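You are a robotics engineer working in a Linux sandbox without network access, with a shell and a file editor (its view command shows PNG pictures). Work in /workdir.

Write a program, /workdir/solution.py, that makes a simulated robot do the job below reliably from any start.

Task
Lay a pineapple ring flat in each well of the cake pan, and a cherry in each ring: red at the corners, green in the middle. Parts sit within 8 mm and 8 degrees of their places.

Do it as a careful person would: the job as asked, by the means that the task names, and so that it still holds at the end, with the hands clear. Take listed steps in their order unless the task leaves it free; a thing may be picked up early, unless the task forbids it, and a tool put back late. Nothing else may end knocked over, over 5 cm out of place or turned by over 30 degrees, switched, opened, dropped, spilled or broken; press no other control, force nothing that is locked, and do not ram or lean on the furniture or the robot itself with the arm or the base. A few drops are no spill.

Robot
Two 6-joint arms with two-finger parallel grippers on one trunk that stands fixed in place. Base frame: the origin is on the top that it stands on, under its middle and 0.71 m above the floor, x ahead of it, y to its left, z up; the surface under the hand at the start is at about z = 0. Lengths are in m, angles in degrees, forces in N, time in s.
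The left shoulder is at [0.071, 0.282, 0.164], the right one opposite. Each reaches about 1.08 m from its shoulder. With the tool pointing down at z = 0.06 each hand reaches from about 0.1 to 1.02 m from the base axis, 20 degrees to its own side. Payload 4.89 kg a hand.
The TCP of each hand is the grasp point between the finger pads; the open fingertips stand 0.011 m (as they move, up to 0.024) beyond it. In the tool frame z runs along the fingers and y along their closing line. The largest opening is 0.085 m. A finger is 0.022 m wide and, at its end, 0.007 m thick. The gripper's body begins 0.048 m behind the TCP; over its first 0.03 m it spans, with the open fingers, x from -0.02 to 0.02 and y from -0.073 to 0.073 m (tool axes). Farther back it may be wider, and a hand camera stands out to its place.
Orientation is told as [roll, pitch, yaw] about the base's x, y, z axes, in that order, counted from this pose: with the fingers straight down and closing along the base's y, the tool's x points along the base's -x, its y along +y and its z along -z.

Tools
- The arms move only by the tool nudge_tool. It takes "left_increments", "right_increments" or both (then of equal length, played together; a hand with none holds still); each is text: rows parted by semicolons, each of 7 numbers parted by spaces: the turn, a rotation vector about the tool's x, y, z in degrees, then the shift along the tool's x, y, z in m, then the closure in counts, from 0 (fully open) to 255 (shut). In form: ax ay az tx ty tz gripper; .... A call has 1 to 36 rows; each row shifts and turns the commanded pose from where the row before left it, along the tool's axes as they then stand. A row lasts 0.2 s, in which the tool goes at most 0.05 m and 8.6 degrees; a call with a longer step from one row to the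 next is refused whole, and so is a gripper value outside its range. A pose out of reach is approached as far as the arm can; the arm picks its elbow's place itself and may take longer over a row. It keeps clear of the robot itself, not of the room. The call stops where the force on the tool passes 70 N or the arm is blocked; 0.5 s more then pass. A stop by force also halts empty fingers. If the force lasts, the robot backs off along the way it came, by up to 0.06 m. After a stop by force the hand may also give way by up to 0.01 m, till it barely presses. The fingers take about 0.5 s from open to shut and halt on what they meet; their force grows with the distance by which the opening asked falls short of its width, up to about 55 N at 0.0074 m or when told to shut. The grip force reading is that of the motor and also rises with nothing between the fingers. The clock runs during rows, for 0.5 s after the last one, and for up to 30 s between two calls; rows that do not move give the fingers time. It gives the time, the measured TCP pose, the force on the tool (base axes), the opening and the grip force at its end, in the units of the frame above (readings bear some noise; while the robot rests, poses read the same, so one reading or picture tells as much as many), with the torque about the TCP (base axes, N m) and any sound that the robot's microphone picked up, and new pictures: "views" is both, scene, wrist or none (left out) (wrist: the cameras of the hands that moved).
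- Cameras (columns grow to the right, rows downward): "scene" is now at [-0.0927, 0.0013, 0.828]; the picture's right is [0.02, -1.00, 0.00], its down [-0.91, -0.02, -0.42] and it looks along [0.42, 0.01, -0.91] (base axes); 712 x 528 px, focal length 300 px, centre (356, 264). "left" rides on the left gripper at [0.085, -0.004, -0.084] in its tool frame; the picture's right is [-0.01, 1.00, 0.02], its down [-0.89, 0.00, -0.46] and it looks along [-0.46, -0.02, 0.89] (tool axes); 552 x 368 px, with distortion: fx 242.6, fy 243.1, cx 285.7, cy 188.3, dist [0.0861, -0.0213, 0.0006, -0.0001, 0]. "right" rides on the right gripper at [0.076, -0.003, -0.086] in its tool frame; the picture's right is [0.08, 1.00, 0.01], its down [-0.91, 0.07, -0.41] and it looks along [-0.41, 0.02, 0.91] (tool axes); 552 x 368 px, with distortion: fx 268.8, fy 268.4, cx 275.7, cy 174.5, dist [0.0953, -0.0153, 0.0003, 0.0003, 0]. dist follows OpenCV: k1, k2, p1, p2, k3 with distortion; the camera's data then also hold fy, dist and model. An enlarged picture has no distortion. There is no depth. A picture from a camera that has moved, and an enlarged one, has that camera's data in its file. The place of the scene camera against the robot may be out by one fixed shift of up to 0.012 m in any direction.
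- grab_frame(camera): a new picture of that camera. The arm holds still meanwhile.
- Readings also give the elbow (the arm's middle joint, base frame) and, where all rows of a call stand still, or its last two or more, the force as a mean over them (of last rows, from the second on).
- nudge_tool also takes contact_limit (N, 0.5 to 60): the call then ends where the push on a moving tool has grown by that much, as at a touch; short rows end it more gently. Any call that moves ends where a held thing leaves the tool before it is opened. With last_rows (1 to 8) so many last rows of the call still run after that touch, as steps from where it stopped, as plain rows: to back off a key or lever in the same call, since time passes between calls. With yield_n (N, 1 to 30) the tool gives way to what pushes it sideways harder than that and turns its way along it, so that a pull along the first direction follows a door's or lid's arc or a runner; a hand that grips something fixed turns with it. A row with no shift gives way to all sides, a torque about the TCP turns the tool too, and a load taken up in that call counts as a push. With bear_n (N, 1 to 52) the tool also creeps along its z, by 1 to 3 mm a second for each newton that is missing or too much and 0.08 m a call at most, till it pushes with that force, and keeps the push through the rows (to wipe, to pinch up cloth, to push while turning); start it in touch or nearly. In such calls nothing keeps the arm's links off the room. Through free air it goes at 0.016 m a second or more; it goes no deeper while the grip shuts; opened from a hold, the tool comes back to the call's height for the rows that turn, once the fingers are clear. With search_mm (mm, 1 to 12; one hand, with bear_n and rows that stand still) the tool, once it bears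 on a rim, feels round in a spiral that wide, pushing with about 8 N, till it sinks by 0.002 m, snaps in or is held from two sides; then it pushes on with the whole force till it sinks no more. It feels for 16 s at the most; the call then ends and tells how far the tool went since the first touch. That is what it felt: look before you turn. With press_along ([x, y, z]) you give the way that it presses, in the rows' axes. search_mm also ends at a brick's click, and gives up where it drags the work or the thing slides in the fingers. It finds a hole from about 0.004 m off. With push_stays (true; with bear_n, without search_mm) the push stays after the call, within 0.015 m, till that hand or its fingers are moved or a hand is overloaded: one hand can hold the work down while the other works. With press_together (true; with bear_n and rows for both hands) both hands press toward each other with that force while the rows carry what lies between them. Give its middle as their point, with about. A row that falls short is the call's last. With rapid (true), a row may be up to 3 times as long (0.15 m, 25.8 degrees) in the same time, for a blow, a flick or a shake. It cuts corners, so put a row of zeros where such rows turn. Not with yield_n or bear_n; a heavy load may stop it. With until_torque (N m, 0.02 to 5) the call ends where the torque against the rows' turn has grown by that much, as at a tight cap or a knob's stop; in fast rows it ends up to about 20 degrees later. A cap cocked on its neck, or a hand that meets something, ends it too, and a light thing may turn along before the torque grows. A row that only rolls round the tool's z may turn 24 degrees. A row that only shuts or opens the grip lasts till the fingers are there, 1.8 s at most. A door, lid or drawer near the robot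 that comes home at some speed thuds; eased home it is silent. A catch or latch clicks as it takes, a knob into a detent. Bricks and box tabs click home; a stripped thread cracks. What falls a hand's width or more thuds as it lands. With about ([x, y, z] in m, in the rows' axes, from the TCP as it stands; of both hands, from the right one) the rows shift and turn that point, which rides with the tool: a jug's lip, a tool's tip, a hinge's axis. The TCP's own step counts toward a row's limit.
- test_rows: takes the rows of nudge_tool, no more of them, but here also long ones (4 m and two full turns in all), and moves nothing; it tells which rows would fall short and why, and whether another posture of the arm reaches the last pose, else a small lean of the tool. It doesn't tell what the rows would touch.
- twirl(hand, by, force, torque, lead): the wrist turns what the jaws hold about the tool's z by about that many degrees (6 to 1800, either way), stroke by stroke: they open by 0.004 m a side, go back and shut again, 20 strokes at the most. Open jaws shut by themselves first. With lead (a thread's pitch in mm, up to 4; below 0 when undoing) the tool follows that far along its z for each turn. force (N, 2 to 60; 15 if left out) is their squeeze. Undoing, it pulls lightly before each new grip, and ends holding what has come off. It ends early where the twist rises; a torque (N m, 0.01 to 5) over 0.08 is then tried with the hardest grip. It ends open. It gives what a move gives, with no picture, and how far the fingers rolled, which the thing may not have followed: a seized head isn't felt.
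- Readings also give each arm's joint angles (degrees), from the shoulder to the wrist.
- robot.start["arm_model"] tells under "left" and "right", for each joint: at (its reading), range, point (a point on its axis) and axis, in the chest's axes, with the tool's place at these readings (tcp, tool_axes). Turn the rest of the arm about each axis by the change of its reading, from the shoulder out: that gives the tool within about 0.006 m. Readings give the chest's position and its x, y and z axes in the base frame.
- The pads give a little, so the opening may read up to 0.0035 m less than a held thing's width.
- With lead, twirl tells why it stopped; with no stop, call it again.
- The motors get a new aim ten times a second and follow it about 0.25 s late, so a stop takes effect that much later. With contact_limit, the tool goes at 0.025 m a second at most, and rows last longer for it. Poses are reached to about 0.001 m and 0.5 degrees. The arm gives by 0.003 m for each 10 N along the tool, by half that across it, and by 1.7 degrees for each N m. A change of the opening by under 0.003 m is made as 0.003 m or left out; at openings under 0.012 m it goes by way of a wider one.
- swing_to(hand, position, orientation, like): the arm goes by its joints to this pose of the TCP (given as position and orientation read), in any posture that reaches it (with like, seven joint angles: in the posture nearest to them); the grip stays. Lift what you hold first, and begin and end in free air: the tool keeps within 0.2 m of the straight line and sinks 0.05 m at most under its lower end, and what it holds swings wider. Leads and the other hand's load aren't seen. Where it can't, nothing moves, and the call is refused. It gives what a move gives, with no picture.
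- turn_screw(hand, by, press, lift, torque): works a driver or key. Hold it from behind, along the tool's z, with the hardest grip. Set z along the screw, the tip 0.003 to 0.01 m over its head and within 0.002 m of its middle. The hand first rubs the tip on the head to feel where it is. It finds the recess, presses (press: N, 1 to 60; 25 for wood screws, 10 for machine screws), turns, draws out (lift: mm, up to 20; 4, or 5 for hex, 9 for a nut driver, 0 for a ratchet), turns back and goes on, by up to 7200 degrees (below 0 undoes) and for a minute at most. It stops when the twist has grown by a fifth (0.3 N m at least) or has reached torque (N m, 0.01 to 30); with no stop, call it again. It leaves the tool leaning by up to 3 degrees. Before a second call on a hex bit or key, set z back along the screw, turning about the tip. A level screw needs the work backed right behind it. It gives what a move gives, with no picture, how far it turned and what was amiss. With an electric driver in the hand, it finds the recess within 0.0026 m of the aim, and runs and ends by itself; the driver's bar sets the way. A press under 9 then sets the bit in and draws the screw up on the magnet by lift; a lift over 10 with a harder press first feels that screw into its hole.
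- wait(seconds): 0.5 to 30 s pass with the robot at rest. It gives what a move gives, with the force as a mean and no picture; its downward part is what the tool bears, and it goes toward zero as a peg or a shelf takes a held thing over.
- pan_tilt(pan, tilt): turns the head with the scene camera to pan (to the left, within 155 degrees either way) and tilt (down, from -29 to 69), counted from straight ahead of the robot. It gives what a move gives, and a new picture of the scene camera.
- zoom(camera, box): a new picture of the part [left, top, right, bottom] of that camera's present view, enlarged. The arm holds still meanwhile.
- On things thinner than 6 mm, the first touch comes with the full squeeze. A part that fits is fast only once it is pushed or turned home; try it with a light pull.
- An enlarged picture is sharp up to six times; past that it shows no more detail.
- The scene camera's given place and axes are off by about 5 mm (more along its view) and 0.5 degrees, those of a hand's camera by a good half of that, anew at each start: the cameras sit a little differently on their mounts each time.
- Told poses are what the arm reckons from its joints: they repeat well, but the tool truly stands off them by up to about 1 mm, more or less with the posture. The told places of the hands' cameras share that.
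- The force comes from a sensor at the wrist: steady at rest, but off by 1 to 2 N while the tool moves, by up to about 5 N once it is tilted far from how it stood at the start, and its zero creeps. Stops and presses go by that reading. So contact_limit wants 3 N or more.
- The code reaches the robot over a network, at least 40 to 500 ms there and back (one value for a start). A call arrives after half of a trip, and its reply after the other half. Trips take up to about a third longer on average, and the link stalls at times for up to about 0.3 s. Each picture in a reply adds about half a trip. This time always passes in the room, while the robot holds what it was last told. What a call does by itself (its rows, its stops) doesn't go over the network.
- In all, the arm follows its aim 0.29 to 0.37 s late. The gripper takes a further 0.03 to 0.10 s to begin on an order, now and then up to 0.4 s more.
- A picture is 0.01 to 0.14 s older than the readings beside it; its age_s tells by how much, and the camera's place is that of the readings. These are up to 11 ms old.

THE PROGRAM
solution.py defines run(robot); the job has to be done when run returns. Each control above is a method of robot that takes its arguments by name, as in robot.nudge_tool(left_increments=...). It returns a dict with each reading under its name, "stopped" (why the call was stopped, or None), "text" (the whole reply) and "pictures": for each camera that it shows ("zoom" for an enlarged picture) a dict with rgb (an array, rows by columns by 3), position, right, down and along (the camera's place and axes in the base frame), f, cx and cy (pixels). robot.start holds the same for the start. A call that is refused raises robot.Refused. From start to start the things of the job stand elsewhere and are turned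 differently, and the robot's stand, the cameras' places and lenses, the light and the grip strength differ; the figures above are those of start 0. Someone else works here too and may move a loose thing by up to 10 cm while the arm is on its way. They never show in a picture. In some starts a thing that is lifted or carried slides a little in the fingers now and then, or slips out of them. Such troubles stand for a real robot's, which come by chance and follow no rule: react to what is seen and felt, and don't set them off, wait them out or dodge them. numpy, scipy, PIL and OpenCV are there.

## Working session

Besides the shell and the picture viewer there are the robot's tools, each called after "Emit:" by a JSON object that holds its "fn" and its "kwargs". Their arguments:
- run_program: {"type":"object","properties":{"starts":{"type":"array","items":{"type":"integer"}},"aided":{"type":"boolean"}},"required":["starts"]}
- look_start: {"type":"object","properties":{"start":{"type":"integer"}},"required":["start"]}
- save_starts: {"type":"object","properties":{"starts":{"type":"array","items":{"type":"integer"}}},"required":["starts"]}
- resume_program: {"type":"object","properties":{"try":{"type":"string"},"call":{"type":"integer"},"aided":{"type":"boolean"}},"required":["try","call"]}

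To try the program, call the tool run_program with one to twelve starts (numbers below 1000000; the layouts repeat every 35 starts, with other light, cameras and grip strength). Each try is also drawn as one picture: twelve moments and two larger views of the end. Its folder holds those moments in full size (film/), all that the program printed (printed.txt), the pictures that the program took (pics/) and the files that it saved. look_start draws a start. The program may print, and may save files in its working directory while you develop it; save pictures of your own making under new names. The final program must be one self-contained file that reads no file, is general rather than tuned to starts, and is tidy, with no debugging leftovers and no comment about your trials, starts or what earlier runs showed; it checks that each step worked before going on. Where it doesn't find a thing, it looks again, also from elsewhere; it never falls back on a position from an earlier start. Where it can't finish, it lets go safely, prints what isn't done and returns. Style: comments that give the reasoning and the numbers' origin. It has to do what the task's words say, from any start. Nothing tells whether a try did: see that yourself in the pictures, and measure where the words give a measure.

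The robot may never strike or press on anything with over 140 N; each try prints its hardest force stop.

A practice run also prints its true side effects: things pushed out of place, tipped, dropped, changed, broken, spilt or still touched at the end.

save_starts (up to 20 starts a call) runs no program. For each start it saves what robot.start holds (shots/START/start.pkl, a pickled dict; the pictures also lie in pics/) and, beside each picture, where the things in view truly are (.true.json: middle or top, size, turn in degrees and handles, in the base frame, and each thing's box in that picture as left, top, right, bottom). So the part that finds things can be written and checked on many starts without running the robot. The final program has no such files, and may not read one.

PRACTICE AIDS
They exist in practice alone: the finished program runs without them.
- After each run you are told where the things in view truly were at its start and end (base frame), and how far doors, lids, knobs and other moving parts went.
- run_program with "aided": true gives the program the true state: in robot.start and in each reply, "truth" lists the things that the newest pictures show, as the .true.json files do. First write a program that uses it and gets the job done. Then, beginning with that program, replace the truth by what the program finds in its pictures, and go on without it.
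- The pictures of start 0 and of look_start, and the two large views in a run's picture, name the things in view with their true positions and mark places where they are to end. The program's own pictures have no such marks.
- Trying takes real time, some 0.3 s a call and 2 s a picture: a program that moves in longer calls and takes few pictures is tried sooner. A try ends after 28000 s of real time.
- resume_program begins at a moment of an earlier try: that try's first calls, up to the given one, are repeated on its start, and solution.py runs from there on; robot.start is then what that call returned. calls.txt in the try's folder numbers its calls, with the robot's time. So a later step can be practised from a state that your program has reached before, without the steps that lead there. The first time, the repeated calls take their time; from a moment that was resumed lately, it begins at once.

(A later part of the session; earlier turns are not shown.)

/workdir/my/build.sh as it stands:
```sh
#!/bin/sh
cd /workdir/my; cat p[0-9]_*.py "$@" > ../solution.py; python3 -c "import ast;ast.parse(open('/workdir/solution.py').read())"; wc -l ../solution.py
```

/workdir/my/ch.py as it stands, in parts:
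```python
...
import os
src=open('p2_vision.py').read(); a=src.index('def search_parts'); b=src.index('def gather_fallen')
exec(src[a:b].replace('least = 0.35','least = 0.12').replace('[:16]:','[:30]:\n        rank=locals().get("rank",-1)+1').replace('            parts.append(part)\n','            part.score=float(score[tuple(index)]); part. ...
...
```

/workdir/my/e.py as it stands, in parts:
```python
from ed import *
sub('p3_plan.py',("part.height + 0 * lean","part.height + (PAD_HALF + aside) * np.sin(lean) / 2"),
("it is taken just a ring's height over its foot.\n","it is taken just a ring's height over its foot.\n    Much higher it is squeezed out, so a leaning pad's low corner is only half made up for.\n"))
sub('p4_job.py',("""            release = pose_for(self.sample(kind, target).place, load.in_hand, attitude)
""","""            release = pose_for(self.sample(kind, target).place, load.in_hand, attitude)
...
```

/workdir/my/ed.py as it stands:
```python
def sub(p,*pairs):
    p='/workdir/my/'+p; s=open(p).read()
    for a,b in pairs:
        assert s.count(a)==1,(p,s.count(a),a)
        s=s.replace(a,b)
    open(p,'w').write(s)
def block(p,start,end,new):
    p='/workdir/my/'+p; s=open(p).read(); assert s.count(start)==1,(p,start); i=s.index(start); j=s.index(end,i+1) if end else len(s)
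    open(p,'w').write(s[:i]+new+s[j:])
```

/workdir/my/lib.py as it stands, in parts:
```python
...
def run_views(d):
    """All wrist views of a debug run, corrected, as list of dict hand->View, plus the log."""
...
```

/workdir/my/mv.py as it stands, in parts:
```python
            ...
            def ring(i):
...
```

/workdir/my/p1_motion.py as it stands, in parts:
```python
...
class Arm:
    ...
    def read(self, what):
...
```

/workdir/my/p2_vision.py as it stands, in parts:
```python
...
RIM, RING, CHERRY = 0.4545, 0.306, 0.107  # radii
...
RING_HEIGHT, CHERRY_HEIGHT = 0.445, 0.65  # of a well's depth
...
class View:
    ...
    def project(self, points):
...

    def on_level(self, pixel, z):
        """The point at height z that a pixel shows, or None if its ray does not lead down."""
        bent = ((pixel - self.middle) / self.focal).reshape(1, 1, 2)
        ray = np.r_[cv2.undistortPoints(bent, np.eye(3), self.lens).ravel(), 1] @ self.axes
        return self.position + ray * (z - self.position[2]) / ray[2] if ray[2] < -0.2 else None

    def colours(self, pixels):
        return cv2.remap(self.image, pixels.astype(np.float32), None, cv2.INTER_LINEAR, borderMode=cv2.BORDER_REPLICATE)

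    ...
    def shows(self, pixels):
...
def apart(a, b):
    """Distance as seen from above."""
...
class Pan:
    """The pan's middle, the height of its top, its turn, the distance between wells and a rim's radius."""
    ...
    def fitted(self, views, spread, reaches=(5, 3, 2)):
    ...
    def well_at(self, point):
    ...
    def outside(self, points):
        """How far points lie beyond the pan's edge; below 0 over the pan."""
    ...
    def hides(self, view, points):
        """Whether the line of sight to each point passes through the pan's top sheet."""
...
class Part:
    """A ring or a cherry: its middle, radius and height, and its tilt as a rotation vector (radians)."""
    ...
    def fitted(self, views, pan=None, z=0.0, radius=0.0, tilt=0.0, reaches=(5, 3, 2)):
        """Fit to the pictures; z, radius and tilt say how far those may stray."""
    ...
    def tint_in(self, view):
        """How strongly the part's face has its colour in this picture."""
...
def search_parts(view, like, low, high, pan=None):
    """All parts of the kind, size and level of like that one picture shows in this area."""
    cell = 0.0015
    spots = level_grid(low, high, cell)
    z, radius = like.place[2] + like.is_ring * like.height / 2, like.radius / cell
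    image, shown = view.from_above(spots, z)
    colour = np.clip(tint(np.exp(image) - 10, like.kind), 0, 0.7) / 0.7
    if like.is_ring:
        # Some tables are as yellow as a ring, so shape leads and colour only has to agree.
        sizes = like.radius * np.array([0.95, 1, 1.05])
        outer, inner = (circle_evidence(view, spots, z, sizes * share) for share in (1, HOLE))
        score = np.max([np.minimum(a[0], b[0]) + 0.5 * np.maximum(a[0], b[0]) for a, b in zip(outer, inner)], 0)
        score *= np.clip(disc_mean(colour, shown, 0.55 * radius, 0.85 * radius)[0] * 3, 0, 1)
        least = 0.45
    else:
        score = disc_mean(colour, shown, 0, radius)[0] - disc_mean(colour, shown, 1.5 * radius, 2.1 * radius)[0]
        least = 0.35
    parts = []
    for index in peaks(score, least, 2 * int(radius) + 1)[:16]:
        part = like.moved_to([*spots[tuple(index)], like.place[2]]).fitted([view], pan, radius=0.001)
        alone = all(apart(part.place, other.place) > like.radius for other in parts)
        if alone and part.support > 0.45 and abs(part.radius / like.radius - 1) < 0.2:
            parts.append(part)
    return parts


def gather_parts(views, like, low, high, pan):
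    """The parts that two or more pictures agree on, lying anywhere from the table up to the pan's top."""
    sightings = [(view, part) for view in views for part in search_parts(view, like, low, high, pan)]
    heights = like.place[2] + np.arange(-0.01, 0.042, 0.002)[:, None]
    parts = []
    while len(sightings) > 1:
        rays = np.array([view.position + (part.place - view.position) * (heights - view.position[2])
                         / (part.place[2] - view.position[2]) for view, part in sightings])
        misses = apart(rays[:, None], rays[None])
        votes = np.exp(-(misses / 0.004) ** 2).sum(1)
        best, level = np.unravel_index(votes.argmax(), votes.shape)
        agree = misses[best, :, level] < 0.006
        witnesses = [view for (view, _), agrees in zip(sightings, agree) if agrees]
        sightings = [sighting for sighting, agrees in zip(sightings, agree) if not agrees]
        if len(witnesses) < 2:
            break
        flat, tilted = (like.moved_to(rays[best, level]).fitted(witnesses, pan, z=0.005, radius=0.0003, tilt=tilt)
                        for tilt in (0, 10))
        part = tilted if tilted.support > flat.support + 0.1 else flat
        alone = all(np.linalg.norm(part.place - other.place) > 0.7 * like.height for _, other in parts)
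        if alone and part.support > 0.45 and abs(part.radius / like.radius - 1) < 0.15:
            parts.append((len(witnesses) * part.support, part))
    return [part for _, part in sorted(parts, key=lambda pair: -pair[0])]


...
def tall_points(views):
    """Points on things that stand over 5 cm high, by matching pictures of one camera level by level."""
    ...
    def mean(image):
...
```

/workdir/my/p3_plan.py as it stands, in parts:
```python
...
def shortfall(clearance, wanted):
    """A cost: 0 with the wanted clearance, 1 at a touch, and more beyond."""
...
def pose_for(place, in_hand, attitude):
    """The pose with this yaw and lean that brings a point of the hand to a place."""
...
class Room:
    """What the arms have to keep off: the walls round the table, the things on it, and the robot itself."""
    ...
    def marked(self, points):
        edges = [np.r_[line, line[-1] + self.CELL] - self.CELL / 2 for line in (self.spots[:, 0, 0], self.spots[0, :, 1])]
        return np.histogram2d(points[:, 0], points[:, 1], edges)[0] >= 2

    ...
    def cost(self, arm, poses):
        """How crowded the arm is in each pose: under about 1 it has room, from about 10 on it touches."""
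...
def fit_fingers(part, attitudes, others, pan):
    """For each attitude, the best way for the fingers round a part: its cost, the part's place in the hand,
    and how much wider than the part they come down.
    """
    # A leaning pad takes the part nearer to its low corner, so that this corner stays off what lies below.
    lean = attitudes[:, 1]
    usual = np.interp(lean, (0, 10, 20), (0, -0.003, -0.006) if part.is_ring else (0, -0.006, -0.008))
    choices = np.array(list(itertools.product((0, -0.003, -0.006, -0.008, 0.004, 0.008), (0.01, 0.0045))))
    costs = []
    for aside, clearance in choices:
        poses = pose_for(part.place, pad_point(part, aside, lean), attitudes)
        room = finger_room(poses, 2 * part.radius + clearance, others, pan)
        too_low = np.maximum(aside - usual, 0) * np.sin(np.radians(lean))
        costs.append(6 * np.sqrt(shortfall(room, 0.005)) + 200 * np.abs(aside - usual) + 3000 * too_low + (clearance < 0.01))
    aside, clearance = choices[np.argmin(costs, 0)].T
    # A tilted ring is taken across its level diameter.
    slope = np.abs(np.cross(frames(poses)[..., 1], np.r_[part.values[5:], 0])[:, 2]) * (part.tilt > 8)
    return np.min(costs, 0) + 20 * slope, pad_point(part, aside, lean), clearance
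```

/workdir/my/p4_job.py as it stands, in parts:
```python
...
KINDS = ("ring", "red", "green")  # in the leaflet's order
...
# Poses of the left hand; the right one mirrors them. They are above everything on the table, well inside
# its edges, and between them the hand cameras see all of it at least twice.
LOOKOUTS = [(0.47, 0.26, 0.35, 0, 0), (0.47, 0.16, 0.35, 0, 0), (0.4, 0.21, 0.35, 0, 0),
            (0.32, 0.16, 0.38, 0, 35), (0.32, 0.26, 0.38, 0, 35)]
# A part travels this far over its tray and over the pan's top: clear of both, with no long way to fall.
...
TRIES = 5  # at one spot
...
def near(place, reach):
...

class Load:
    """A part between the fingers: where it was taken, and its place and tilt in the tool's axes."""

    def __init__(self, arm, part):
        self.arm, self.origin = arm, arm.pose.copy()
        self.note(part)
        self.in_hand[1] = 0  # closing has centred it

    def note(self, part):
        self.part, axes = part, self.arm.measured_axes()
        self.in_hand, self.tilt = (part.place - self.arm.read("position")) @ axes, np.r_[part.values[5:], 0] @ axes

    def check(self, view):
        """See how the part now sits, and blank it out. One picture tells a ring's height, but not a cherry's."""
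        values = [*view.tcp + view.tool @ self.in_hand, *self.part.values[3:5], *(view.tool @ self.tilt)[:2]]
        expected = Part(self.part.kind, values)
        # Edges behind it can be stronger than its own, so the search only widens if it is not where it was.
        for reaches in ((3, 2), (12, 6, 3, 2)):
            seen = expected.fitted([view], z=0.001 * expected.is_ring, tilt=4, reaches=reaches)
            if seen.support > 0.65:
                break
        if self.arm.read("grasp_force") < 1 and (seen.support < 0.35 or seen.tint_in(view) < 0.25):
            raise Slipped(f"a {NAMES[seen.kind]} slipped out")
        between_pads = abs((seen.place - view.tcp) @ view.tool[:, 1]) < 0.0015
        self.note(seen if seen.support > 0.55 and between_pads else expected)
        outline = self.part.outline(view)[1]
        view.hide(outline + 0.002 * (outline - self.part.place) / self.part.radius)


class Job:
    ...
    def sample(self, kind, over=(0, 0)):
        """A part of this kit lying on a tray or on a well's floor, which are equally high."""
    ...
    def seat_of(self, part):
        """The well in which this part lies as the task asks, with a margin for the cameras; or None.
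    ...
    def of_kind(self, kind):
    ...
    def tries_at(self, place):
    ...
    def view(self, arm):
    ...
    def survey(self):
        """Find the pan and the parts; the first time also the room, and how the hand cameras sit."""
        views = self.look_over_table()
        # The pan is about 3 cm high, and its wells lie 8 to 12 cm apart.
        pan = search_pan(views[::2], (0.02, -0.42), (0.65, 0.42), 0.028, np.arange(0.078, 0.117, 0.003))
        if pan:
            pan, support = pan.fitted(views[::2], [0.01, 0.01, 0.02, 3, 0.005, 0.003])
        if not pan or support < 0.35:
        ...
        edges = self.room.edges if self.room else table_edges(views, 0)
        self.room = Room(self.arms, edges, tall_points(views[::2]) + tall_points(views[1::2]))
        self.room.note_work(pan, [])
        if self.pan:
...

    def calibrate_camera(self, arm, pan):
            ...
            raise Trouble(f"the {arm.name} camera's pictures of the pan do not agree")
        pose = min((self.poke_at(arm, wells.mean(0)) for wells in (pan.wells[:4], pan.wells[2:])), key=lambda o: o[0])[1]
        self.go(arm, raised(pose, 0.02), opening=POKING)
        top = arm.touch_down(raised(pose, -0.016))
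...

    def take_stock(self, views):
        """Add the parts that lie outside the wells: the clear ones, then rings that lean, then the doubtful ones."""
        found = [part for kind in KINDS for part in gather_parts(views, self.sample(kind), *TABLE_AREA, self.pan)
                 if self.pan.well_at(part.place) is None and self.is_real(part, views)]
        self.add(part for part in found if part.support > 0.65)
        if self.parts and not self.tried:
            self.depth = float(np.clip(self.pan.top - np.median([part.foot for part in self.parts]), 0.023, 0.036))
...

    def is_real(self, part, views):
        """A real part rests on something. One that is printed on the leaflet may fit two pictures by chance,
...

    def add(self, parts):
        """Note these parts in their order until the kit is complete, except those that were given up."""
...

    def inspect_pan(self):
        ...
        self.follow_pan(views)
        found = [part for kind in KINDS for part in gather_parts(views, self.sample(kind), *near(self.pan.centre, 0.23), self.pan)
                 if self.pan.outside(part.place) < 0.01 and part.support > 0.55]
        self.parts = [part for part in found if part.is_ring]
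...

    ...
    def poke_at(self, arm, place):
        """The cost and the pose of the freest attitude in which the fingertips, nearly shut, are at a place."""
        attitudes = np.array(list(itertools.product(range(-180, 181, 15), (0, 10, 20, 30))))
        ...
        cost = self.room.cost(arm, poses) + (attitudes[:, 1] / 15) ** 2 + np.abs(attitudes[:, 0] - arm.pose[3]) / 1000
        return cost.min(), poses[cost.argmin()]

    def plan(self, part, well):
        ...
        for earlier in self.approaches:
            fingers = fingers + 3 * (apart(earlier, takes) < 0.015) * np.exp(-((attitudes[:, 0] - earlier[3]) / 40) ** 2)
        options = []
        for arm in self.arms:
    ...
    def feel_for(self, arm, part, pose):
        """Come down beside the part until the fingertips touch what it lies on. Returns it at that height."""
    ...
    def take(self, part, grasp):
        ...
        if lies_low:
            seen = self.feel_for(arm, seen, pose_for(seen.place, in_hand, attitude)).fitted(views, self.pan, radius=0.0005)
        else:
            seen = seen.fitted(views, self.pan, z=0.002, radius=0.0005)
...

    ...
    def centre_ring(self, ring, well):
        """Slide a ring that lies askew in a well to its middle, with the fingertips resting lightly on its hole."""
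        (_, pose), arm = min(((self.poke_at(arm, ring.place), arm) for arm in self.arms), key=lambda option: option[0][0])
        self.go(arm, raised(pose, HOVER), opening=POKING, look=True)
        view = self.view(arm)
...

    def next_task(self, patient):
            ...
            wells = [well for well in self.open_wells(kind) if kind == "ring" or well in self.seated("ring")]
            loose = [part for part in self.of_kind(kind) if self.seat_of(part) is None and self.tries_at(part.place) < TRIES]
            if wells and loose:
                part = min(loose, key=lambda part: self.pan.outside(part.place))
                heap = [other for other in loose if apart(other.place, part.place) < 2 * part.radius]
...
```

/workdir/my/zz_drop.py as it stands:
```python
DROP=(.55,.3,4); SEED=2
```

```bash
cd /workdir/my && python3 - <<'E'
from ed import *
sub('p2_vision.py',
('''        least = 0.35
''','''        least = 0.2  # glare from the steel tray can wash out two thirds of the colour
'''),
('[:16]:','[:24]:'),
('''def gather_parts(''','''def is_real(part, views, pan):
    """A part printed on the leaflet may fit two pictures by chance, but the others show no colour there."""
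    colour = np.median([part.tint_in(view) for view in views
                        if view.shows(view.project(part.place)) and not pan.hides(view, part.place[None])[0]] or [0])
    if part.is_ring:  # glare may take its colour or blur its edges
        return part.support > 0.7 or (part.support > 0.45 and colour > 0.42)
    return part.support > 0.6 and colour > 0.3


def gather_parts('''),
('''        if alone and part.support > 0.45 and abs(part.radius / like.radius - 1) < 0.15:
''','''        if alone and abs(part.radius / like.radius - 1) < 0.15 and is_real(part, views, pan):
'''))
s=open('p4_job.py').read(); a=s.index('    def is_real'); b=s.index('    def add(')
open('p4_job.py','w').write(s[:a]+s[b:])
sub('p4_job.py',
('''                 if self.pan.well_at(part.place) is None and self.is_real(part, views)]
''','''                 if self.pan.well_at(part.place) is None
                 and abs(part.foot - self.pan.top + self.depth * (self.pan.outside(part.place) > 0)) < 0.016]
'''),
('''"""Add the parts that lie outside the wells: the clear ones, then rings that lean, then the doubtful ones."""''',
 '''"""Add the parts that lie beside or on the pan: the clear ones, then rings that lean, then the doubtful ones."""'''),
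('''# its edges, and between them the hand cameras see all of it at least twice.''','''# its edges, and between them the hand cameras see all of it at least twice. The last looks back at the robot.'''),
('''(0.32, 0.26, 0.38, 0, 35)]''','''(0.32, 0.26, 0.38, 0, 35), (0.4, 0.24, 0.35, -150, 0)]'''),
('''        self.room = Room(self.arms, edges, tall_points(views[::2]) + tall_points(views[1::2]))
''','''        # The last two pictures show things from behind, so they cannot be matched with the others.
        self.room = Room(self.arms, edges, tall_points(views[:-2:2]) + tall_points(views[1:-2:2]))
'''))
E
cat > ch2.py <<'E'
from lib import *
runs=sorted(d.split('/')[-2] for d in glob.glob('/workdir/runs/0*/dbg.pkl') if d.split('/')[-2][:3] in('019','022','023','026'))
for d in runs[int(sys.argv[1])::2]:
    D,get=run_views(d); n=len(D['log'])
    for name,ks in (('cal',range(5,9)),('end',range(n-4,n))):
        V=[get(k) for k in ks]; T=[t for k in ks for t in D['log'][k]['truth']]; p=[t for t in T if 'pan' in t['name']][0]
        pan=Pan([*p['centre'][:2],D['pan'][2],p['yaw'],*D['pan'][4:]]); depth=p['size'][2]-.0045
        for kind in ('red','green'):
            like=Part(kind,[0,0,pan.top-depth+CHERRY_HEIGHT*depth/2,CHERRY*pan.pitch,CHERRY_HEIGHT*depth])
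            TT=[np.array(t['centre']) for t in T if 'cherry' in t['name']] or [np.zeros(3)]
            for q in gather_parts(V,like,*near(pan.centre,.23),pan):
                if pan.outside(q.place)<.01 and min(apart(q.place,t) for t in TT)>.009: print('FALSE',d,name,kind,q.place*1e3,q.support,[round(q.tint_in(v),2) for v in V],flush=True)
print('done')
E
(OMP_NUM_THREADS=1 timeout 560 python3 ch2.py 0 > ch0.txt 2>&1 &  OMP_NUM_THREADS=1 timeout 560 python3 ch2.py 1 > ch1.txt 2>&1; wait); cat ch0.txt ch1.txt; ./build.sh zz_debug.py
```

```text
done
done
1486 ../solution.py
```

Emit:
{"fn": "run_program", "kwargs": {"starts": [35,162,145,172,157,170], "aided": true}}

```text
start 35: the program ran to its end; ended at 655 s after 308 calls; force stops 0; side effects: none; picture: runs/027_start35/film.png
truly, at the start (base frame, m): grey cake pan middle [0.281, 0.027, 0.016], turned -83.0 degrees; pineapple ring middle [0.216, 0.424, 0.01], turned 95.0 degrees; pineapple ring middle [0.224, 0.33, 0.01], turned 142.0 degrees; pineapple ring middle [0.3, 0.431, 0.01], turned -171.0 degrees; pineapple ring middle [0.308, 0.338, 0.01], turned -124.0 degrees; pineapple ring middle [0.383, 0.439, 0.01], turned -77.0 degrees; pineapple ring middle [0.392, 0.345, 0.01], turned -30.0 degrees; red cherry middle [0.284, -0.345, 0.013], turned -78.0 degrees; green cherry middle [0.239, -0.212, 0.013], turned -114.0 degrees; red cherry middle [0.28, -0.245, 0.013], turned -29.0 degrees; red cherry middle [0.323, -0.251, 0.013], turned 83.0 degrees; green cherry middle [0.208, -0.28, 0.013], turned 21.0 degrees; red cherry middle [0.234, -0.307, 0.013], turned -95.0 degrees; lid middle [0.542, 0.289, 0.1], turned 101.0 degrees; cake leaflet middle [0.566, -0.074, 0.124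], turned -92.0 degrees; tea tin middle [0.542, 0.289, 0.052], turned 101.0 degrees
truly, at the end (base frame, m): grey cake pan middle [0.282, 0.027, 0.016], turned -83.0 degrees; pineapple ring middle [0.318, 0.131, 0.01], turned 94.0 degrees; pineapple ring middle [0.233, 0.021, 0.01], turned 143.0 degrees; pineapple ring middle [0.221, 0.118, 0.01], turned -172.0 degrees; pineapple ring middle [0.343, -0.063, 0.01], turned -122.0 degrees; pineapple ring middle [0.33, 0.033, 0.01], turned -77.0 degrees; pineapple ring middle [0.247, -0.077, 0.01], turned -30.0 degrees; red cherry middle [0.246, -0.076, 0.013], turned -77.0 degrees; green cherry middle [0.33, 0.035, 0.013], turned -114.0 degrees; red cherry middle [0.318, 0.133, 0.013], turned -27.0 degrees; red cherry middle [0.219, 0.119, 0.013], turned 82.0 degrees; green cherry middle [0.233, 0.022, 0.013], turned 21.0 degrees; red cherry middle [0.343, -0.062, 0.013], turned -96.0 degrees
Done: each well holds its ring and its cherry.

start 162: the program ran to its end; ended at 769 s after 329 calls; force stops 0; side effects: none; picture: runs/027_start162/film.png
truly, at the start (base frame, m): grey cake pan middle [0.359, 0.033, 0.017], turned 83.0 degrees; pineapple ring middle [0.238, 0.461, 0.011], turned 98.0 degrees; pineapple ring middle [0.253, 0.359, 0.011], turned 145.0 degrees; pineapple ring middle [0.343, 0.476, 0.011], turned -168.0 degrees; pineapple ring middle [0.358, 0.375, 0.011], turned -121.0 degrees; pineapple ring middle [0.449, 0.492, 0.011], turned -74.0 degrees; pineapple ring middle [0.464, 0.391, 0.011], turned -27.0 degrees; red cherry middle [0.453, -0.27, 0.014], turned -66.0 degrees; green cherry middle [0.399, -0.257, 0.014], turned 71.0 degrees; red cherry middle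 [0.328, -0.355, 0.014], turned 48.0 degrees; red cherry middle [0.445, -0.335, 0.014], turned 81.0 degrees; green cherry middle [0.33, -0.276, 0.014], turned -50.0 degrees; red cherry middle [0.411, -0.31, 0.014], turned 178.0 degrees; lid middle [0.641, -0.333, 0.114], turned 94.0 degrees; cake leaflet middle [0.659, 0.125, 0.134], turned -80.0 degrees; tea tin middle [0.641, -0.333, 0.06], turned 94.0 degrees
truly, at the end (base frame, m): grey cake pan middle [0.359, 0.034, 0.017], turned 83.0 degrees; pineapple ring middle [0.305, 0.041, 0.011], turned 98.0 degrees; pineapple ring middle [0.399, -0.082, 0.011], turned 145.0 degrees; pineapple ring middle [0.427, 0.136, 0.011], turned 179.0 degrees; pineapple ring middle [0.291, -0.07, 0.011], turned -121.0 degrees; pineapple ring middle [0.319, 0.148, 0.011], turned -58.0 degrees; pineapple ring middle [0.413, 0.027, 0.011], turned -26.0 degrees; red cherry middle [0.319, 0.149, 0.014], turned -67.0 degrees; green cherry middle [0.306, 0.041, 0.014], turned 69.0 degrees; red cherry middle [0.399, -0.081, 0.014], turned 48.0 degrees; red cherry middle [0.292, -0.07, 0.014], turned 79.0 degrees; green cherry middle [0.414, 0.027, 0.014], turned -53.0 degrees; red cherry middle [0.427, 0.137, 0.014], turned 175.0 degrees
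Done: each well holds its ring and its cherry.

start 145: the program ran to its end; ended at 725 s after 321 calls; force stops 0; side effects: none; picture: runs/027_start145/film.png
truly, at the start (base frame, m): grey cake pan middle [0.315, -0.008, 0.007], turned -129.0 degrees; pineapple ring middle [0.202, 0.338, 0.002], turned 93.0 degrees; pineapple ring middle [0.207, 0.246, 0.002], turned 140.0 degrees; pineapple ring middle [0.295, 0.343, 0.002], turned -173.0 degrees; pineapple ring middle [0.301, 0.252, 0.002], turned -126.0 degrees; pineapple ring middle [0.389, 0.348, 0.002], turned -79.0 degrees; pineapple ring middle [0.394, 0.257, 0.002], turned -32.0 degrees; red cherry middle [0.252, -0.337, 0.005], turned -140.0 degrees; green cherry middle [0.196, -0.275, 0.005], turned -179.0 degrees; red cherry middle [0.324, -0.329, 0.005], turned 179.0 degrees; green cherry middle [0.32, -0.257, 0.005], turned 92.0 degrees; red cherry middle [0.246, -0.279, 0.005], turned 127.0 degrees; stoneware crock middle [0.434, -0.281, 0.044], turned 27.0 degrees; cake leaflet middle [0.585, 0.031, 0.115], turned -90.0 degrees; lid middle [0.558, 0.422, 0.08], turned -41.0 degrees; spice jar middle [0.558, 0.422, 0.039], turned -41.0 degrees
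truly, at the end (base frame, m): grey cake pan middle [0.315, -0.008, 0.007], turned -129.0 degrees; pineapple ring middle [0.338, 0.089, 0.002], turned 78.0 degrees; pineapple ring middle [0.406, 0.034, 0.002], turned 140.0 degrees; pineapple ring middle [0.349, -0.037, 0.002], turned -173.0 degrees; pineapple ring middle [0.296, -0.107, 0.002], turned -126.0 degrees; pineapple ring middle [0.282, 0.02, 0.002], turned -78.0 degrees; pineapple ring middle [0.226, -0.049, 0.002], turned -32.0 degrees; red cherry middle [0.295, -0.106, 0.005], turned -141.0 degrees; green cherry middle [0.349, -0.035, 0.005], turned -133.0 degrees; red cherry middle [0.338, 0.09, 0.005], turned 115.0 degrees; red cherry middle [0.227, -0.049, 0.005], turned 178.0 degrees; green cherry middle [0.281, 0.021, 0.005], turned 92.0 degrees; red cherry middle [0.405, 0.035, 0.005], turned -159.0 degrees
Done: each well holds its ring and its cherry.

start 172: the program ran to its end; ended at 760 s after 316 calls; force stops 0; side effects: none; picture: runs/027_start172/film.png
truly, at the start (base frame, m): grey cake pan middle [0.368, -0.12, 0.016], turned -78.0 degrees; pineapple ring middle [0.177, 0.247, 0.011], turned 100.0 degrees; pineapple ring middle [0.196, 0.148, 0.011], turned 147.0 degrees; pineapple ring middle [0.283, 0.267, 0.011], turned -166.0 degrees; pineapple ring middle [0.302, 0.167, 0.011], turned -119.0 degrees; pineapple ring middle [0.39, 0.286, 0.011], turned -72.0 degrees; pineapple ring middle [0.408, 0.187, 0.011], turned -25.0 degrees; red cherry middle [0.456, -0.405, 0.014], turned 79.0 degrees; green cherry middle [0.377, -0.418, 0.014], turned -128.0 degrees; green cherry middle [0.445, -0.48, 0.014], turned 132.0 degrees; red cherry middle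 [0.413, -0.493, 0.014], turned 78.0 degrees; lid middle [0.758, -0.456, 0.114], turned -113.0 degrees; tea tin middle [0.758, -0.456, 0.06], turned -113.0 degrees; cake leaflet middle [0.644, -0.066, 0.141], turned -89.0 degrees; small steel tray middle [0.384, -0.465, 0.004], turned -88.0 degrees; large steel tray middle [0.293, 0.217, 0.004], turned -80.0 degrees
truly, at the end (base frame, m): grey cake pan middle [0.368, -0.12, 0.016], turned -78.0 degrees; pineapple ring middle [0.301, -0.036, 0.01], turned 101.0 degrees; pineapple ring middle [0.415, -0.11, 0.01], turned 149.0 degrees; pineapple ring middle [0.396, -0.015, 0.01], turned 165.0 degrees; pineapple ring middle [0.339, -0.224, 0.01], turned -119.0 degrees; pineapple ring middle [0.323, -0.131, 0.01], turned -88.0 degrees; pineapple ring middle [0.435, -0.204, 0.01], turned -25.0 degrees; red cherry middle [0.397, -0.014, 0.013], turned 77.0 degrees; green cherry middle [0.415, -0.11, 0.013], turned -116.0 degrees; red cherry middle [0.3, -0.037, 0.013], turned -12.0 degrees; red cherry middle [0.435, -0.203, 0.013], turned -15.0 degrees; green cherry middle [0.323, -0.131, 0.013], turned 132.0 degrees; red cherry middle [0.339, -0.224, 0.013], turned 78.0 degrees
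Done: each well holds its ring and its cherry.

start 157: the program ran to its end; ended at 799 s after 323 calls; force stops 0; side effects: none; picture: runs/027_start157/film.png
truly, at the start (base frame, m): grey cake pan middle [0.326, -0.076, 0.011], turned -178.0 degrees; pineapple ring middle [0.157, 0.289, 0.005], turned 98.0 degrees; pineapple ring middle [0.17, 0.191, 0.005], turned 145.0 degrees; pineapple ring middle [0.259, 0.303, 0.005], turned -168.0 degrees; pineapple ring middle [0.273, 0.204, 0.005], turned -121.0 degrees; pineapple ring middle [0.362, 0.316, 0.005], turned -74.0 degrees; pineapple ring middle [0.375, 0.218, 0.005], turned -27.0 degrees; red cherry middle [0.243, -0.304, 0.009], turned -153.0 degrees; green cherry middle [0.289, -0.367, 0.009], turned 152.0 degrees; red cherry middle [0.346, -0.346, 0.009], turned 49.0 degrees; red cherry middle [0.393, -0.333, 0.009], turned -156.0 degrees; green cherry middle [0.371, -0.258, 0.009], turned -172.0 degrees; red cherry middle [0.306, -0.301, 0.009], turned 74.0 degrees; cake leaflet middle [0.641, -0.078, 0.135], turned -85.0 degrees; small steel tray middle [0.324, -0.309, -0.002], turned -70.0 degrees
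truly, at the end (base frame, m): grey cake pan middle [0.327, -0.076, 0.011], turned -178.0 degrees; pineapple ring middle [0.428, -0.022, 0.005], turned 82.0 degrees; pineapple ring middle [0.432, -0.124, 0.005], turned 145.0 degrees; pineapple ring middle [0.222, -0.027, 0.005], turned -169.0 degrees; pineapple ring middle [0.224, -0.13, 0.005], turned -120.0 degrees; pineapple ring middle [0.326, -0.025, 0.005], turned -75.0 degrees; pineapple ring middle [0.329, -0.127, 0.005], turned -28.0 degrees; red cherry middle [0.222, -0.027, 0.009], turned -153.0 degrees; green cherry middle [0.33, -0.127, 0.009], turned 151.0 degrees; red cherry middle [0.433, -0.124, 0.009], turned 46.0 degrees; red cherry middle [0.225, -0.13, 0.009], turned -158.0 degrees; green cherry middle [0.326, -0.023, 0.009], turned -171.0 degrees; red cherry middle [0.429, -0.022, 0.009], turned 73.0 degrees
Done: each well holds its ring and its cherry.

start 170: the program ran to its end; ended at 708 s after 314 calls; force stops 0; side effects: none; picture: runs/027_start170/film.png
truly, at the start (base frame, m): grey cake pan middle [0.366, -0.04, 0.015], turned -19.0 degrees; pineapple ring middle [0.372, 0.393, 0.01], turned 83.0 degrees; pineapple ring middle [0.361, 0.299, 0.01], turned 130.0 degrees; pineapple ring middle [0.475, 0.38, 0.01], turned 177.0 degrees; pineapple ring middle [0.464, 0.286, 0.01], turned -136.0 degrees; pineapple ring middle [0.578, 0.367, 0.01], turned -89.0 degrees; pineapple ring middle [0.567, 0.273, 0.01], turned -42.0 degrees; red cherry middle [0.338, -0.415, 0.013], turned 148.0 degrees; red cherry middle [0.413, -0.333, 0.013], turned 146.0 degrees; red cherry middle [0.362, -0.302, 0.013], turned -75.0 degrees; large steel tray middle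 [0.47, 0.333, 0.004], turned -97.0 degrees; cake leaflet middle [0.679, -0.029, 0.132], turned -92.0 degrees; lid middle [0.398, 0.531, 0.099], turned -97.0 degrees; spice jar middle [0.398, 0.531, 0.052], turned -97.0 degrees; small steel tray middle [0.331, -0.344, 0.004], turned -126.0 degrees
truly, at the end (base frame, m): grey cake pan middle [0.366, -0.04, 0.015], turned -19.0 degrees; pineapple ring middle [0.473, -0.026, 0.01], turned 84.0 degrees; pineapple ring middle [0.439, -0.117, 0.01], turned 129.0 degrees; pineapple ring middle [0.293, 0.037, 0.01], turned 178.0 degrees; pineapple ring middle [0.261, -0.055, 0.01], turned -135.0 degrees; pineapple ring middle [0.382, 0.003, 0.01], turned -119.0 degrees; pineapple ring middle [0.35, -0.086, 0.01], turned -43.0 degrees; red cherry middle [0.292, 0.039, 0.013], turned -46.0 degrees; green cherry middle [0.35, -0.086, 0.013], turned 77.0 degrees; red cherry middle [0.44, -0.117, 0.013], turned 150.0 degrees; red cherry middle [0.263, -0.055, 0.013], turned 132.0 degrees; green cherry middle [0.383, 0.003, 0.013], turned -25.0 degrees; red cherry middle [0.473, -0.026, 0.013], turned -71.0 degrees
Done: each well holds its ring and its cherry.
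```

```bash
cd /workdir/my && python3 fin.py 027; python3 - <<'E'
import re,glob,numpy as np
for f in sorted(glob.glob('/workdir/runs/027_*/dbg.txt')):
    s=open(f).read(); blk=s[s.index('stock'):s.index('PLAN')]
    Z=[eval(m)[2] for m in re.findall(r'(?:red|green) (\[[^\]]*\])',blk)]
    print(f[14:-8],len(re.findall(r'\n +ring',blk)),len(Z),'cherry z spread %.1f'%np.ptp(Z),'minsup',min(re.findall(r' s([0-9.]+)',blk)),re.findall(r'stock depth.*\] (\[[^\]]*\]) *\n',s),re.findall('cpu.*',s),re.findall('TROUBLE.*|SHORT.*|SOUND.*',s))
E
./build.sh; cd ..; awk 'length>120{print FILENAME":"FNR": "length}' my/p[0-9]_*.py | tr '\n' ' '; python3 -m pyflakes solution.py 2>&1 | head; for n in $(grep -oE "^[A-Z_, ]+ =" solution.py | tr -d '=,') $(grep -oE "def [a-z_]+" solution.py | cut -c5- | sort -u); do c=$(grep -cw $n solution.py); [ $c -lt 2 ] && echo unused $n; done
```

```text
start145 1.6/0 1.1/0 1.5/0 1.2/0 1.5/0 3.1/0 | 1.9/0 2.0/0 2.5/0 1.7/0 | 1.2/0 1.1/0
start157 0.9/0 1.3/0 0.8/0 0.2/0 1.9/0 2.8/0 | 1.8/0 2.2/0 1.9/0 1.8/0 | 2.1/0 1.2/0
start162 1.6/0 2.8/0 0.4/0 0.4/0 1.0/0 0.9/0 | 0.8/0 2.7/0 1.8/0 0.8/0 | 1.1/0 1.0/0
start170 1.4/0 2.0/0 1.7/0 1.6/0 2.0/0 2.8/0 | 1.7/0 3.9/0 1.9/0 2.8/0 | 1.7/0 2.2/0
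start172 1.3/0 2.6/0 1.8/0 0.6/0 2.6/0 1.3/0 | 1.8/0 4.0/0 2.6/0 0.8/0 | 1.8/0 0.6/0
start35 1.3/0 1.9/0 0.9/0 0.1/0 2.3/0 1.1/0 | 3.5/0 3.9/0 0.9/0 1.7/0 | 1.3/0 2.1/0
027_start145 6 6 cherry z spread 3.2 minsup 0.68 ['[0.538, 0.676, 0.541]'] ['cpu 45 wall 966 pics 92'] []
027_start157 6 6 cherry z spread 4.3 minsup 0.74 ['[0.664, 0.742, 0.544]'] ['cpu 41 wall 1058 pics 92'] []
027_start162 6 6 cherry z spread 1.2 minsup 0.97 ['[0.61, 0.574, 0.493]'] ['cpu 41 wall 1030 pics 92'] []
027_start170 6 6 cherry z spread 2.0 minsup 0.81 ['[0.625, 0.586, 0.61]'] ['cpu 48 wall 974 pics 92'] []
027_start172 6 6 cherry z spread 2.8 minsup 0.87 ['[0.766, 0.55, 0.499]'] ['cpu 44 wall 1001 pics 92'] []
027_start35 6 6 cherry z spread 3.3 minsup 0.95 ['[0.565, 0.682, 0.553]'] ['cpu 39 wall 908 pics 92'] []
1407 ../solution.py
my/p3_plan.py:96: 122 my/p3_plan.py:194: 125 my/p4_job.py:154: 121 my/p4_job.py:195: 130 my/p4_job.py:273: 121 my/p4_job.py:337: 123 my/p4_job.py:425: 122 my/p4_job.py:441: 125 
python3.13: No module named pyflakes
unused on_level
unused run
```

```bash
cd /workdir/my && python3 - <<'E'
from ed import *
s=open('p2_vision.py').read(); a=s.index('    def on_level'); b=s.index('    def colours')
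open('p2_vision.py','w').write(s[:a]+s[b:])
sub('p3_plan.py',
('''        edges = [np.r_[line, line[-1] + self.CELL] - self.CELL / 2 for line in (self.spots[:, 0, 0], self.spots[0, :, 1])]
''','''        lines = self.spots[:, 0, 0], self.spots[0, :, 1]
        edges = [np.r_[line, line[-1] + self.CELL] - self.CELL / 2 for line in lines]
'''),
('''        costs.append(6 * np.sqrt(shortfall(room, 0.005)) + 200 * np.abs(aside - usual) + 3000 * too_low + (clearance < 0.01))
''','''        unusual = 200 * np.abs(aside - usual) + 3000 * too_low + (clearance < 0.01)
        costs.append(6 * np.sqrt(shortfall(room, 0.005)) + unusual)
'''))
sub('p4_job.py',
('''        pose = min((self.poke_at(arm, wells.mean(0)) for wells in (pan.wells[:4], pan.wells[2:])), key=lambda o: o[0])[1]
''','''        pose = cheapest(self.poke_at(arm, wells.mean(0)) for wells in (pan.wells[:4], pan.wells[2:]))[2]
'''),
('''        found = [part for kind in KINDS for part in gather_parts(views, self.sample(kind), *near(self.pan.centre, 0.23), self.pan)
''','''        area = near(self.pan.centre, 0.23)
        found = [part for kind in KINDS for part in gather_parts(views, self.sample(kind), *area, self.pan)
'''),
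('''            fingers = fingers + 3 * (apart(earlier, takes) < 0.015) * np.exp(-((attitudes[:, 0] - earlier[3]) / 40) ** 2)
''','''            fingers += 3 * (apart(earlier, takes) < 0.015) * np.exp(-((attitudes[:, 0] - earlier[3]) / 40) ** 2)
'''),
('''            seen = self.feel_for(arm, seen, pose_for(seen.place, in_hand, attitude)).fitted(views, self.pan, radius=0.0005)
''','''            felt = self.feel_for(arm, seen, pose_for(seen.place, in_hand, attitude))
            seen = felt.fitted(views, self.pan, radius=0.0005)
'''),
('''        (_, pose), arm = min(((self.poke_at(arm, ring.place), arm) for arm in self.arms), key=lambda option: option[0][0])
''','''        _, arm, pose = cheapest(self.poke_at(arm, ring.place) for arm in self.arms)
'''),
('''            loose = [part for part in self.of_kind(kind) if self.seat_of(part) is None and self.tries_at(part.place) < TRIES]
''','''            loose = [part for part in self.of_kind(kind)
                     if self.seat_of(part) is None and self.tries_at(part.place) < TRIES]
'''),
('''"""The cost and the pose of the freest attitude in which the fingertips, nearly shut, are at a place."""''',
 '''"""The freest pose in which the fingertips, nearly shut, are at a place, as (cost, arm, pose)."""'''),
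('''        return cost.min(), poses[cost.argmin()]''','''        return cost.min(), arm, poses[cost.argmin()]'''),
('''class Load:''','''def cheapest(options):
    return min(options, key=lambda option: option[0])


class Load:'''))
E
./build.sh zz_debug.py zz_drop.py
```

```text
1490 ../solution.py
```

Emit:
{"fn": "run_program", "kwargs": {"starts": [8,15,12,5], "aided": true}}

```text
start 8: the program ran to its end; ended at 1397 s after 512 calls; force stops 0; side effects: none; picture: runs/028_start8/film.png
truly, at the start (base frame, m): grey cake pan middle [0.271, -0.123, 0.008], turned -98.0 degrees; pineapple ring middle [0.216, 0.276, 0.003], turned 68.0 degrees; pineapple ring middle [0.181, 0.192, 0.003], turned 115.0 degrees; pineapple ring middle [0.295, 0.243, 0.003], turned 162.0 degrees; pineapple ring middle [0.26, 0.159, 0.003], turned -151.0 degrees; pineapple ring middle [0.374, 0.21, 0.003], turned -104.0 degrees; pineapple ring middle [0.339, 0.127, 0.003], turned -57.0 degrees; red cherry middle [0.286, -0.39, 0.006], turned -110.0 degrees; green cherry middle [0.318, -0.453, 0.006], turned -170.0 degrees; red cherry middle [0.282, -0.444, 0.006], turned 19.0 degrees; red cherry middle [0.332, -0.394, 0.006], turned -33.0 degrees; green cherry middle [0.366, -0.471, 0.006], turned -58.0 degrees; red cherry middle [0.39, -0.416, 0.006], turned -31.0 degrees; lid middle [0.517, -0.493, 0.082], turned -81.0 degrees; spice jar middle [0.517, -0.493, 0.04], turned -81.0 degrees; cake leaflet middle [0.523, -0.053, 0.112], turned -95.0 degrees
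truly, at the end (base frame, m): grey cake pan middle [0.286, -0.206, 0.008], turned -97.0 degrees; pineapple ring middle [0.258, -0.112, 0.003], turned 66.0 degrees; pineapple ring middle [0.231, -0.288, 0.003], turned 111.0 degrees; pineapple ring middle [0.341, -0.127, 0.003], turned -35.0 degrees; pineapple ring middle [0.318, -0.296, 0.003], turned -156.0 degrees; pineapple ring middle [0.239, -0.201, 0.003], turned -104.0 degrees; pineapple ring middle [0.332, -0.215, 0.003], turned 61.0 degrees; red cherry middle [0.342, -0.127, 0.006], turned -102.0 degrees; green cherry middle [0.24, -0.202, 0.006], turned -170.0 degrees; red cherry middle [0.319, -0.298, 0.006], turned 27.0 degrees; red cherry middle [0.258, -0.111, 0.006], turned -34.0 degrees; green cherry middle [0.332, -0.215, 0.006], turned -57.0 degrees; red cherry middle [0.23, -0.289, 0.006], turned -29.0 degrees
truly, parts that move: microwave start button slides from 0 (shut) to 2 (open) mm: -0 at the start, -0 to -0 on the way, -0 at the end
Looking again: the pan is not where it was
Looking again: a pineapple ring slipped out
Looking again: a pineapple ring slipped out
Looking again: a pineapple ring slipped out
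Looking again: a pineapple ring did not come to lie in its place
Looking again: a pineapple ring slipped out
Done: each well holds its ring and its cherry.

start 15: the program ran to its end; ended at 1823 s after 484 calls; force stops 0; side effects: none; picture: runs/028_start15/film.png
truly, at the start (base frame, m): grey cake pan middle [0.239, -0.097, 0.01], turned -148.0 degrees; pineapple ring middle [0.257, 0.238, 0.005], turned 97.0 degrees; pineapple ring middle [0.267, 0.15, 0.005], turned 144.0 degrees; pineapple ring middle [0.342, 0.247, 0.005], turned -169.0 degrees; pineapple ring middle [0.352, 0.16, 0.005], turned -122.0 degrees; pineapple ring middle [0.427, 0.257, 0.005], turned -75.0 degrees; pineapple ring middle [0.437, 0.17, 0.005], turned -28.0 degrees; red cherry middle [0.25, -0.334, 0.008], turned -164.0 degrees; green cherry middle [0.326, -0.378, 0.008], turned 12.0 degrees; red cherry middle [0.27, -0.366, 0.008], turned 80.0 degrees; red cherry middle [0.328, -0.321, 0.008], turned -136.0 degrees; green cherry middle [0.37, -0.373, 0.008], turned 126.0 degrees; red cherry middle [0.363, -0.321, 0.008], turned -159.0 degrees; cake leaflet middle [0.587, -0.112, 0.122], turned -95.0 degrees; large steel tray middle [0.347, 0.204, -0.001], turned -83.0 degrees; small steel tray middle [0.315, -0.354, -0.001], turned -95.0 degrees
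truly, at the end (base frame, m): grey cake pan middle [0.24, -0.096, 0.01], turned -148.0 degrees; pineapple ring middle [0.264, -0.135, 0.005], turned 97.0 degrees; pineapple ring middle [0.187, -0.185, 0.005], turned 144.0 degrees; pineapple ring middle [0.133, -0.108, 0.005], turned -170.0 degrees; pineapple ring middle [0.291, -0.006, 0.005], turned -141.0 degrees; pineapple ring middle [0.215, -0.056, 0.005], turned -76.0 degrees; pineapple ring middle [0.291, -0.009, 0.017], turned -28.0 degrees; red cherry middle [0.286, -0.194, 0.004], turned 53.0 degrees; green cherry middle [0.326, -0.378, 0.008], turned 12.0 degrees; red cherry middle [0.271, -0.367, 0.008], turned 80.0 degrees; red cherry middle [0.328, -0.321, 0.008], turned -136.0 degrees; green cherry middle [0.37, -0.373, 0.008], turned 126.0 degrees; red cherry middle [0.363, -0.321, 0.008], turned -159.0 degrees
Looking again: a pineapple ring slipped out
Looking again: a pineapple ring slipped out
Looking again: a pineapple ring slipped out
Looking again: a pineapple ring is missing
Looking again: a pineapple ring is missing
Looking again: a pineapple ring is missing
Looking again: a red cherry slipped out
Looking again: a pineapple ring is missing
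Looking again: a pineapple ring is missing
Looking again: a red cherry is not where it was
Looking again: a pineapple ring is missing
Not in place: 2 x pineapple ring, 4 x red cherry, 2 x green cherry

start 12: the program ran to its end; ended at 1441 s after 496 calls; force stops 0; side effects: none; picture: runs/028_start12/film.png
truly, at the start (base frame, m): grey cake pan middle [0.31, 0.084, 0.01], turned -92.0 degrees; pineapple ring middle [0.239, 0.472, 0.003], turned 93.0 degrees; pineapple ring middle [0.245, 0.372, 0.003], turned 140.0 degrees; pineapple ring middle [0.339, 0.478, 0.003], turned -173.0 degrees; pineapple ring middle [0.345, 0.378, 0.003], turned -126.0 degrees; pineapple ring middle [0.44, 0.483, 0.003], turned -79.0 degrees; pineapple ring middle [0.446, 0.384, 0.003], turned -32.0 degrees; red cherry middle [0.281, -0.287, 0.007], turned -7.0 degrees; green cherry middle [0.414, -0.328, 0.007], turned 166.0 degrees; red cherry middle [0.323, -0.32, 0.007], turned 111.0 degrees; red cherry middle [0.355, -0.309, 0.007], turned -101.0 degrees; green cherry middle [0.419, -0.224, 0.007], turned -84.0 degrees; red cherry middle [0.362, -0.243, 0.007], turned 14.0 degrees; microwave start button middle [0.222, 0.807, 0.221], slid to -0.0 (shut 0.0, open 0.002); lid middle [0.168, 0.61, 0.091], turned 39.0 degrees; spice jar middle [0.168, 0.61, 0.045], turned 39.0 degrees
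truly, at the end (base frame, m): grey cake pan middle [0.31, 0.084, 0.01], turned -92.0 degrees; pineapple ring middle [0.259, 0.087, 0.004], turned 93.0 degrees; pineapple ring middle [0.255, -0.017, 0.004], turned 139.0 degrees; pineapple ring middle [0.263, 0.188, 0.004], turned -175.0 degrees; pineapple ring middle [0.362, 0.082, 0.004], turned -119.0 degrees; pineapple ring middle [0.365, 0.185, 0.004], turned -83.0 degrees; pineapple ring middle [0.358, -0.022, 0.004], turned -32.0 degrees; red cherry middle [0.365, 0.186, 0.007], turned -7.0 degrees; green cherry middle [0.362, 0.083, 0.007], turned 167.0 degrees; red cherry middle [0.359, -0.022, 0.007], turned 108.0 degrees; red cherry middle [0.255, -0.017, 0.007], turned -99.0 degrees; green cherry middle [0.259, 0.087, 0.007], turned -79.0 degrees; red cherry middle [0.263, 0.189, 0.007], turned 14.0 degrees
truly, parts that move: microwave start button slides from 0 (shut) to 2 (open) mm: -0 at the start, -0 to -0 on the way, -0 at the end
Looking again: a pineapple ring slipped out
Looking again: a pineapple ring slipped out
Looking again: a pineapple ring slipped out
Looking again: a pineapple ring slipped out
Looking again: a pineapple ring is not where it was
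Done: each well holds its ring and its cherry.

start 5: the program ran to its end; ended at 1431 s after 542 calls; force stops 0; side effects: none; picture: runs/028_start5/film.png
truly, at the start (base frame, m): grey cake pan middle [0.315, -0.008, 0.007], turned -129.0 degrees; pineapple ring middle [0.202, 0.338, 0.002], turned 93.0 degrees; pineapple ring middle [0.207, 0.246, 0.002], turned 140.0 degrees; pineapple ring middle [0.295, 0.343, 0.002], turned -173.0 degrees; pineapple ring middle [0.301, 0.252, 0.002], turned -126.0 degrees; pineapple ring middle [0.389, 0.348, 0.002], turned -79.0 degrees; pineapple ring middle [0.394, 0.257, 0.002], turned -32.0 degrees; green cherry middle [0.196, -0.275, 0.005], turned -179.0 degrees; lid middle [0.558, 0.422, 0.08], turned -41.0 degrees; stoneware crock middle [0.434, -0.281, 0.044], turned 27.0 degrees; spice jar middle [0.558, 0.422, 0.039], turned -41.0 degrees; cake leaflet middle [0.585, 0.031, 0.115], turned -90.0 degrees; small steel tray middle [0.269, -0.297, -0.004], turned -77.0 degrees; large steel tray middle [0.298, 0.297, -0.004], turned -87.0 degrees
truly, at the end (base frame, m): grey cake pan middle [0.316, -0.008, 0.007], turned -129.0 degrees; pineapple ring middle [0.281, 0.021, 0.002], turned 93.0 degrees; pineapple ring middle [0.342, 0.09, 0.002], turned 141.0 degrees; pineapple ring middle [0.35, -0.036, 0.002], turned -164.0 degrees; pineapple ring middle [0.294, -0.105, 0.002], turned -125.0 degrees; pineapple ring middle [0.403, 0.032, 0.002], turned -68.0 degrees; pineapple ring middle [0.226, -0.05, 0.002], turned -32.0 degrees; red cherry middle [0.295, -0.105, 0.005], turned -142.0 degrees; green cherry middle [0.351, -0.036, 0.005], turned -178.0 degrees; red cherry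 middle [0.343, 0.091, 0.005], turned 114.0 degrees; red cherry middle [0.226, -0.049, 0.005], turned 175.0 degrees; green cherry middle [0.282, 0.021, 0.005], turned 89.0 degrees; red cherry middle [0.402, 0.031, 0.005], turned 37.0 degrees
truly, parts that move: microwave start button slides from 0 (shut) to 2 (open) mm: -0 at the start, -0 to -0 on the way, -0 at the end; microwave stop button slides from 0 (shut) to 2 (open) mm: -0 at the start, -0 to -0 on the way, -0 at the end; microwave time dial turns from 0 (shut) to 330 (open) degrees: 0 at the start, 0 to 0 on the way, 0 at the end
Looking again: a pineapple ring slipped out
Looking again: a pineapple ring did not come to lie in its place
Looking again: a pineapple ring slipped out
Looking again: a pineapple ring slipped out
Looking again: a red cherry slipped out
Looking again: the fingers found no red cherry
Looking again: something is in the way of a green cherry
Done: each well holds its ring and its cherry.
```

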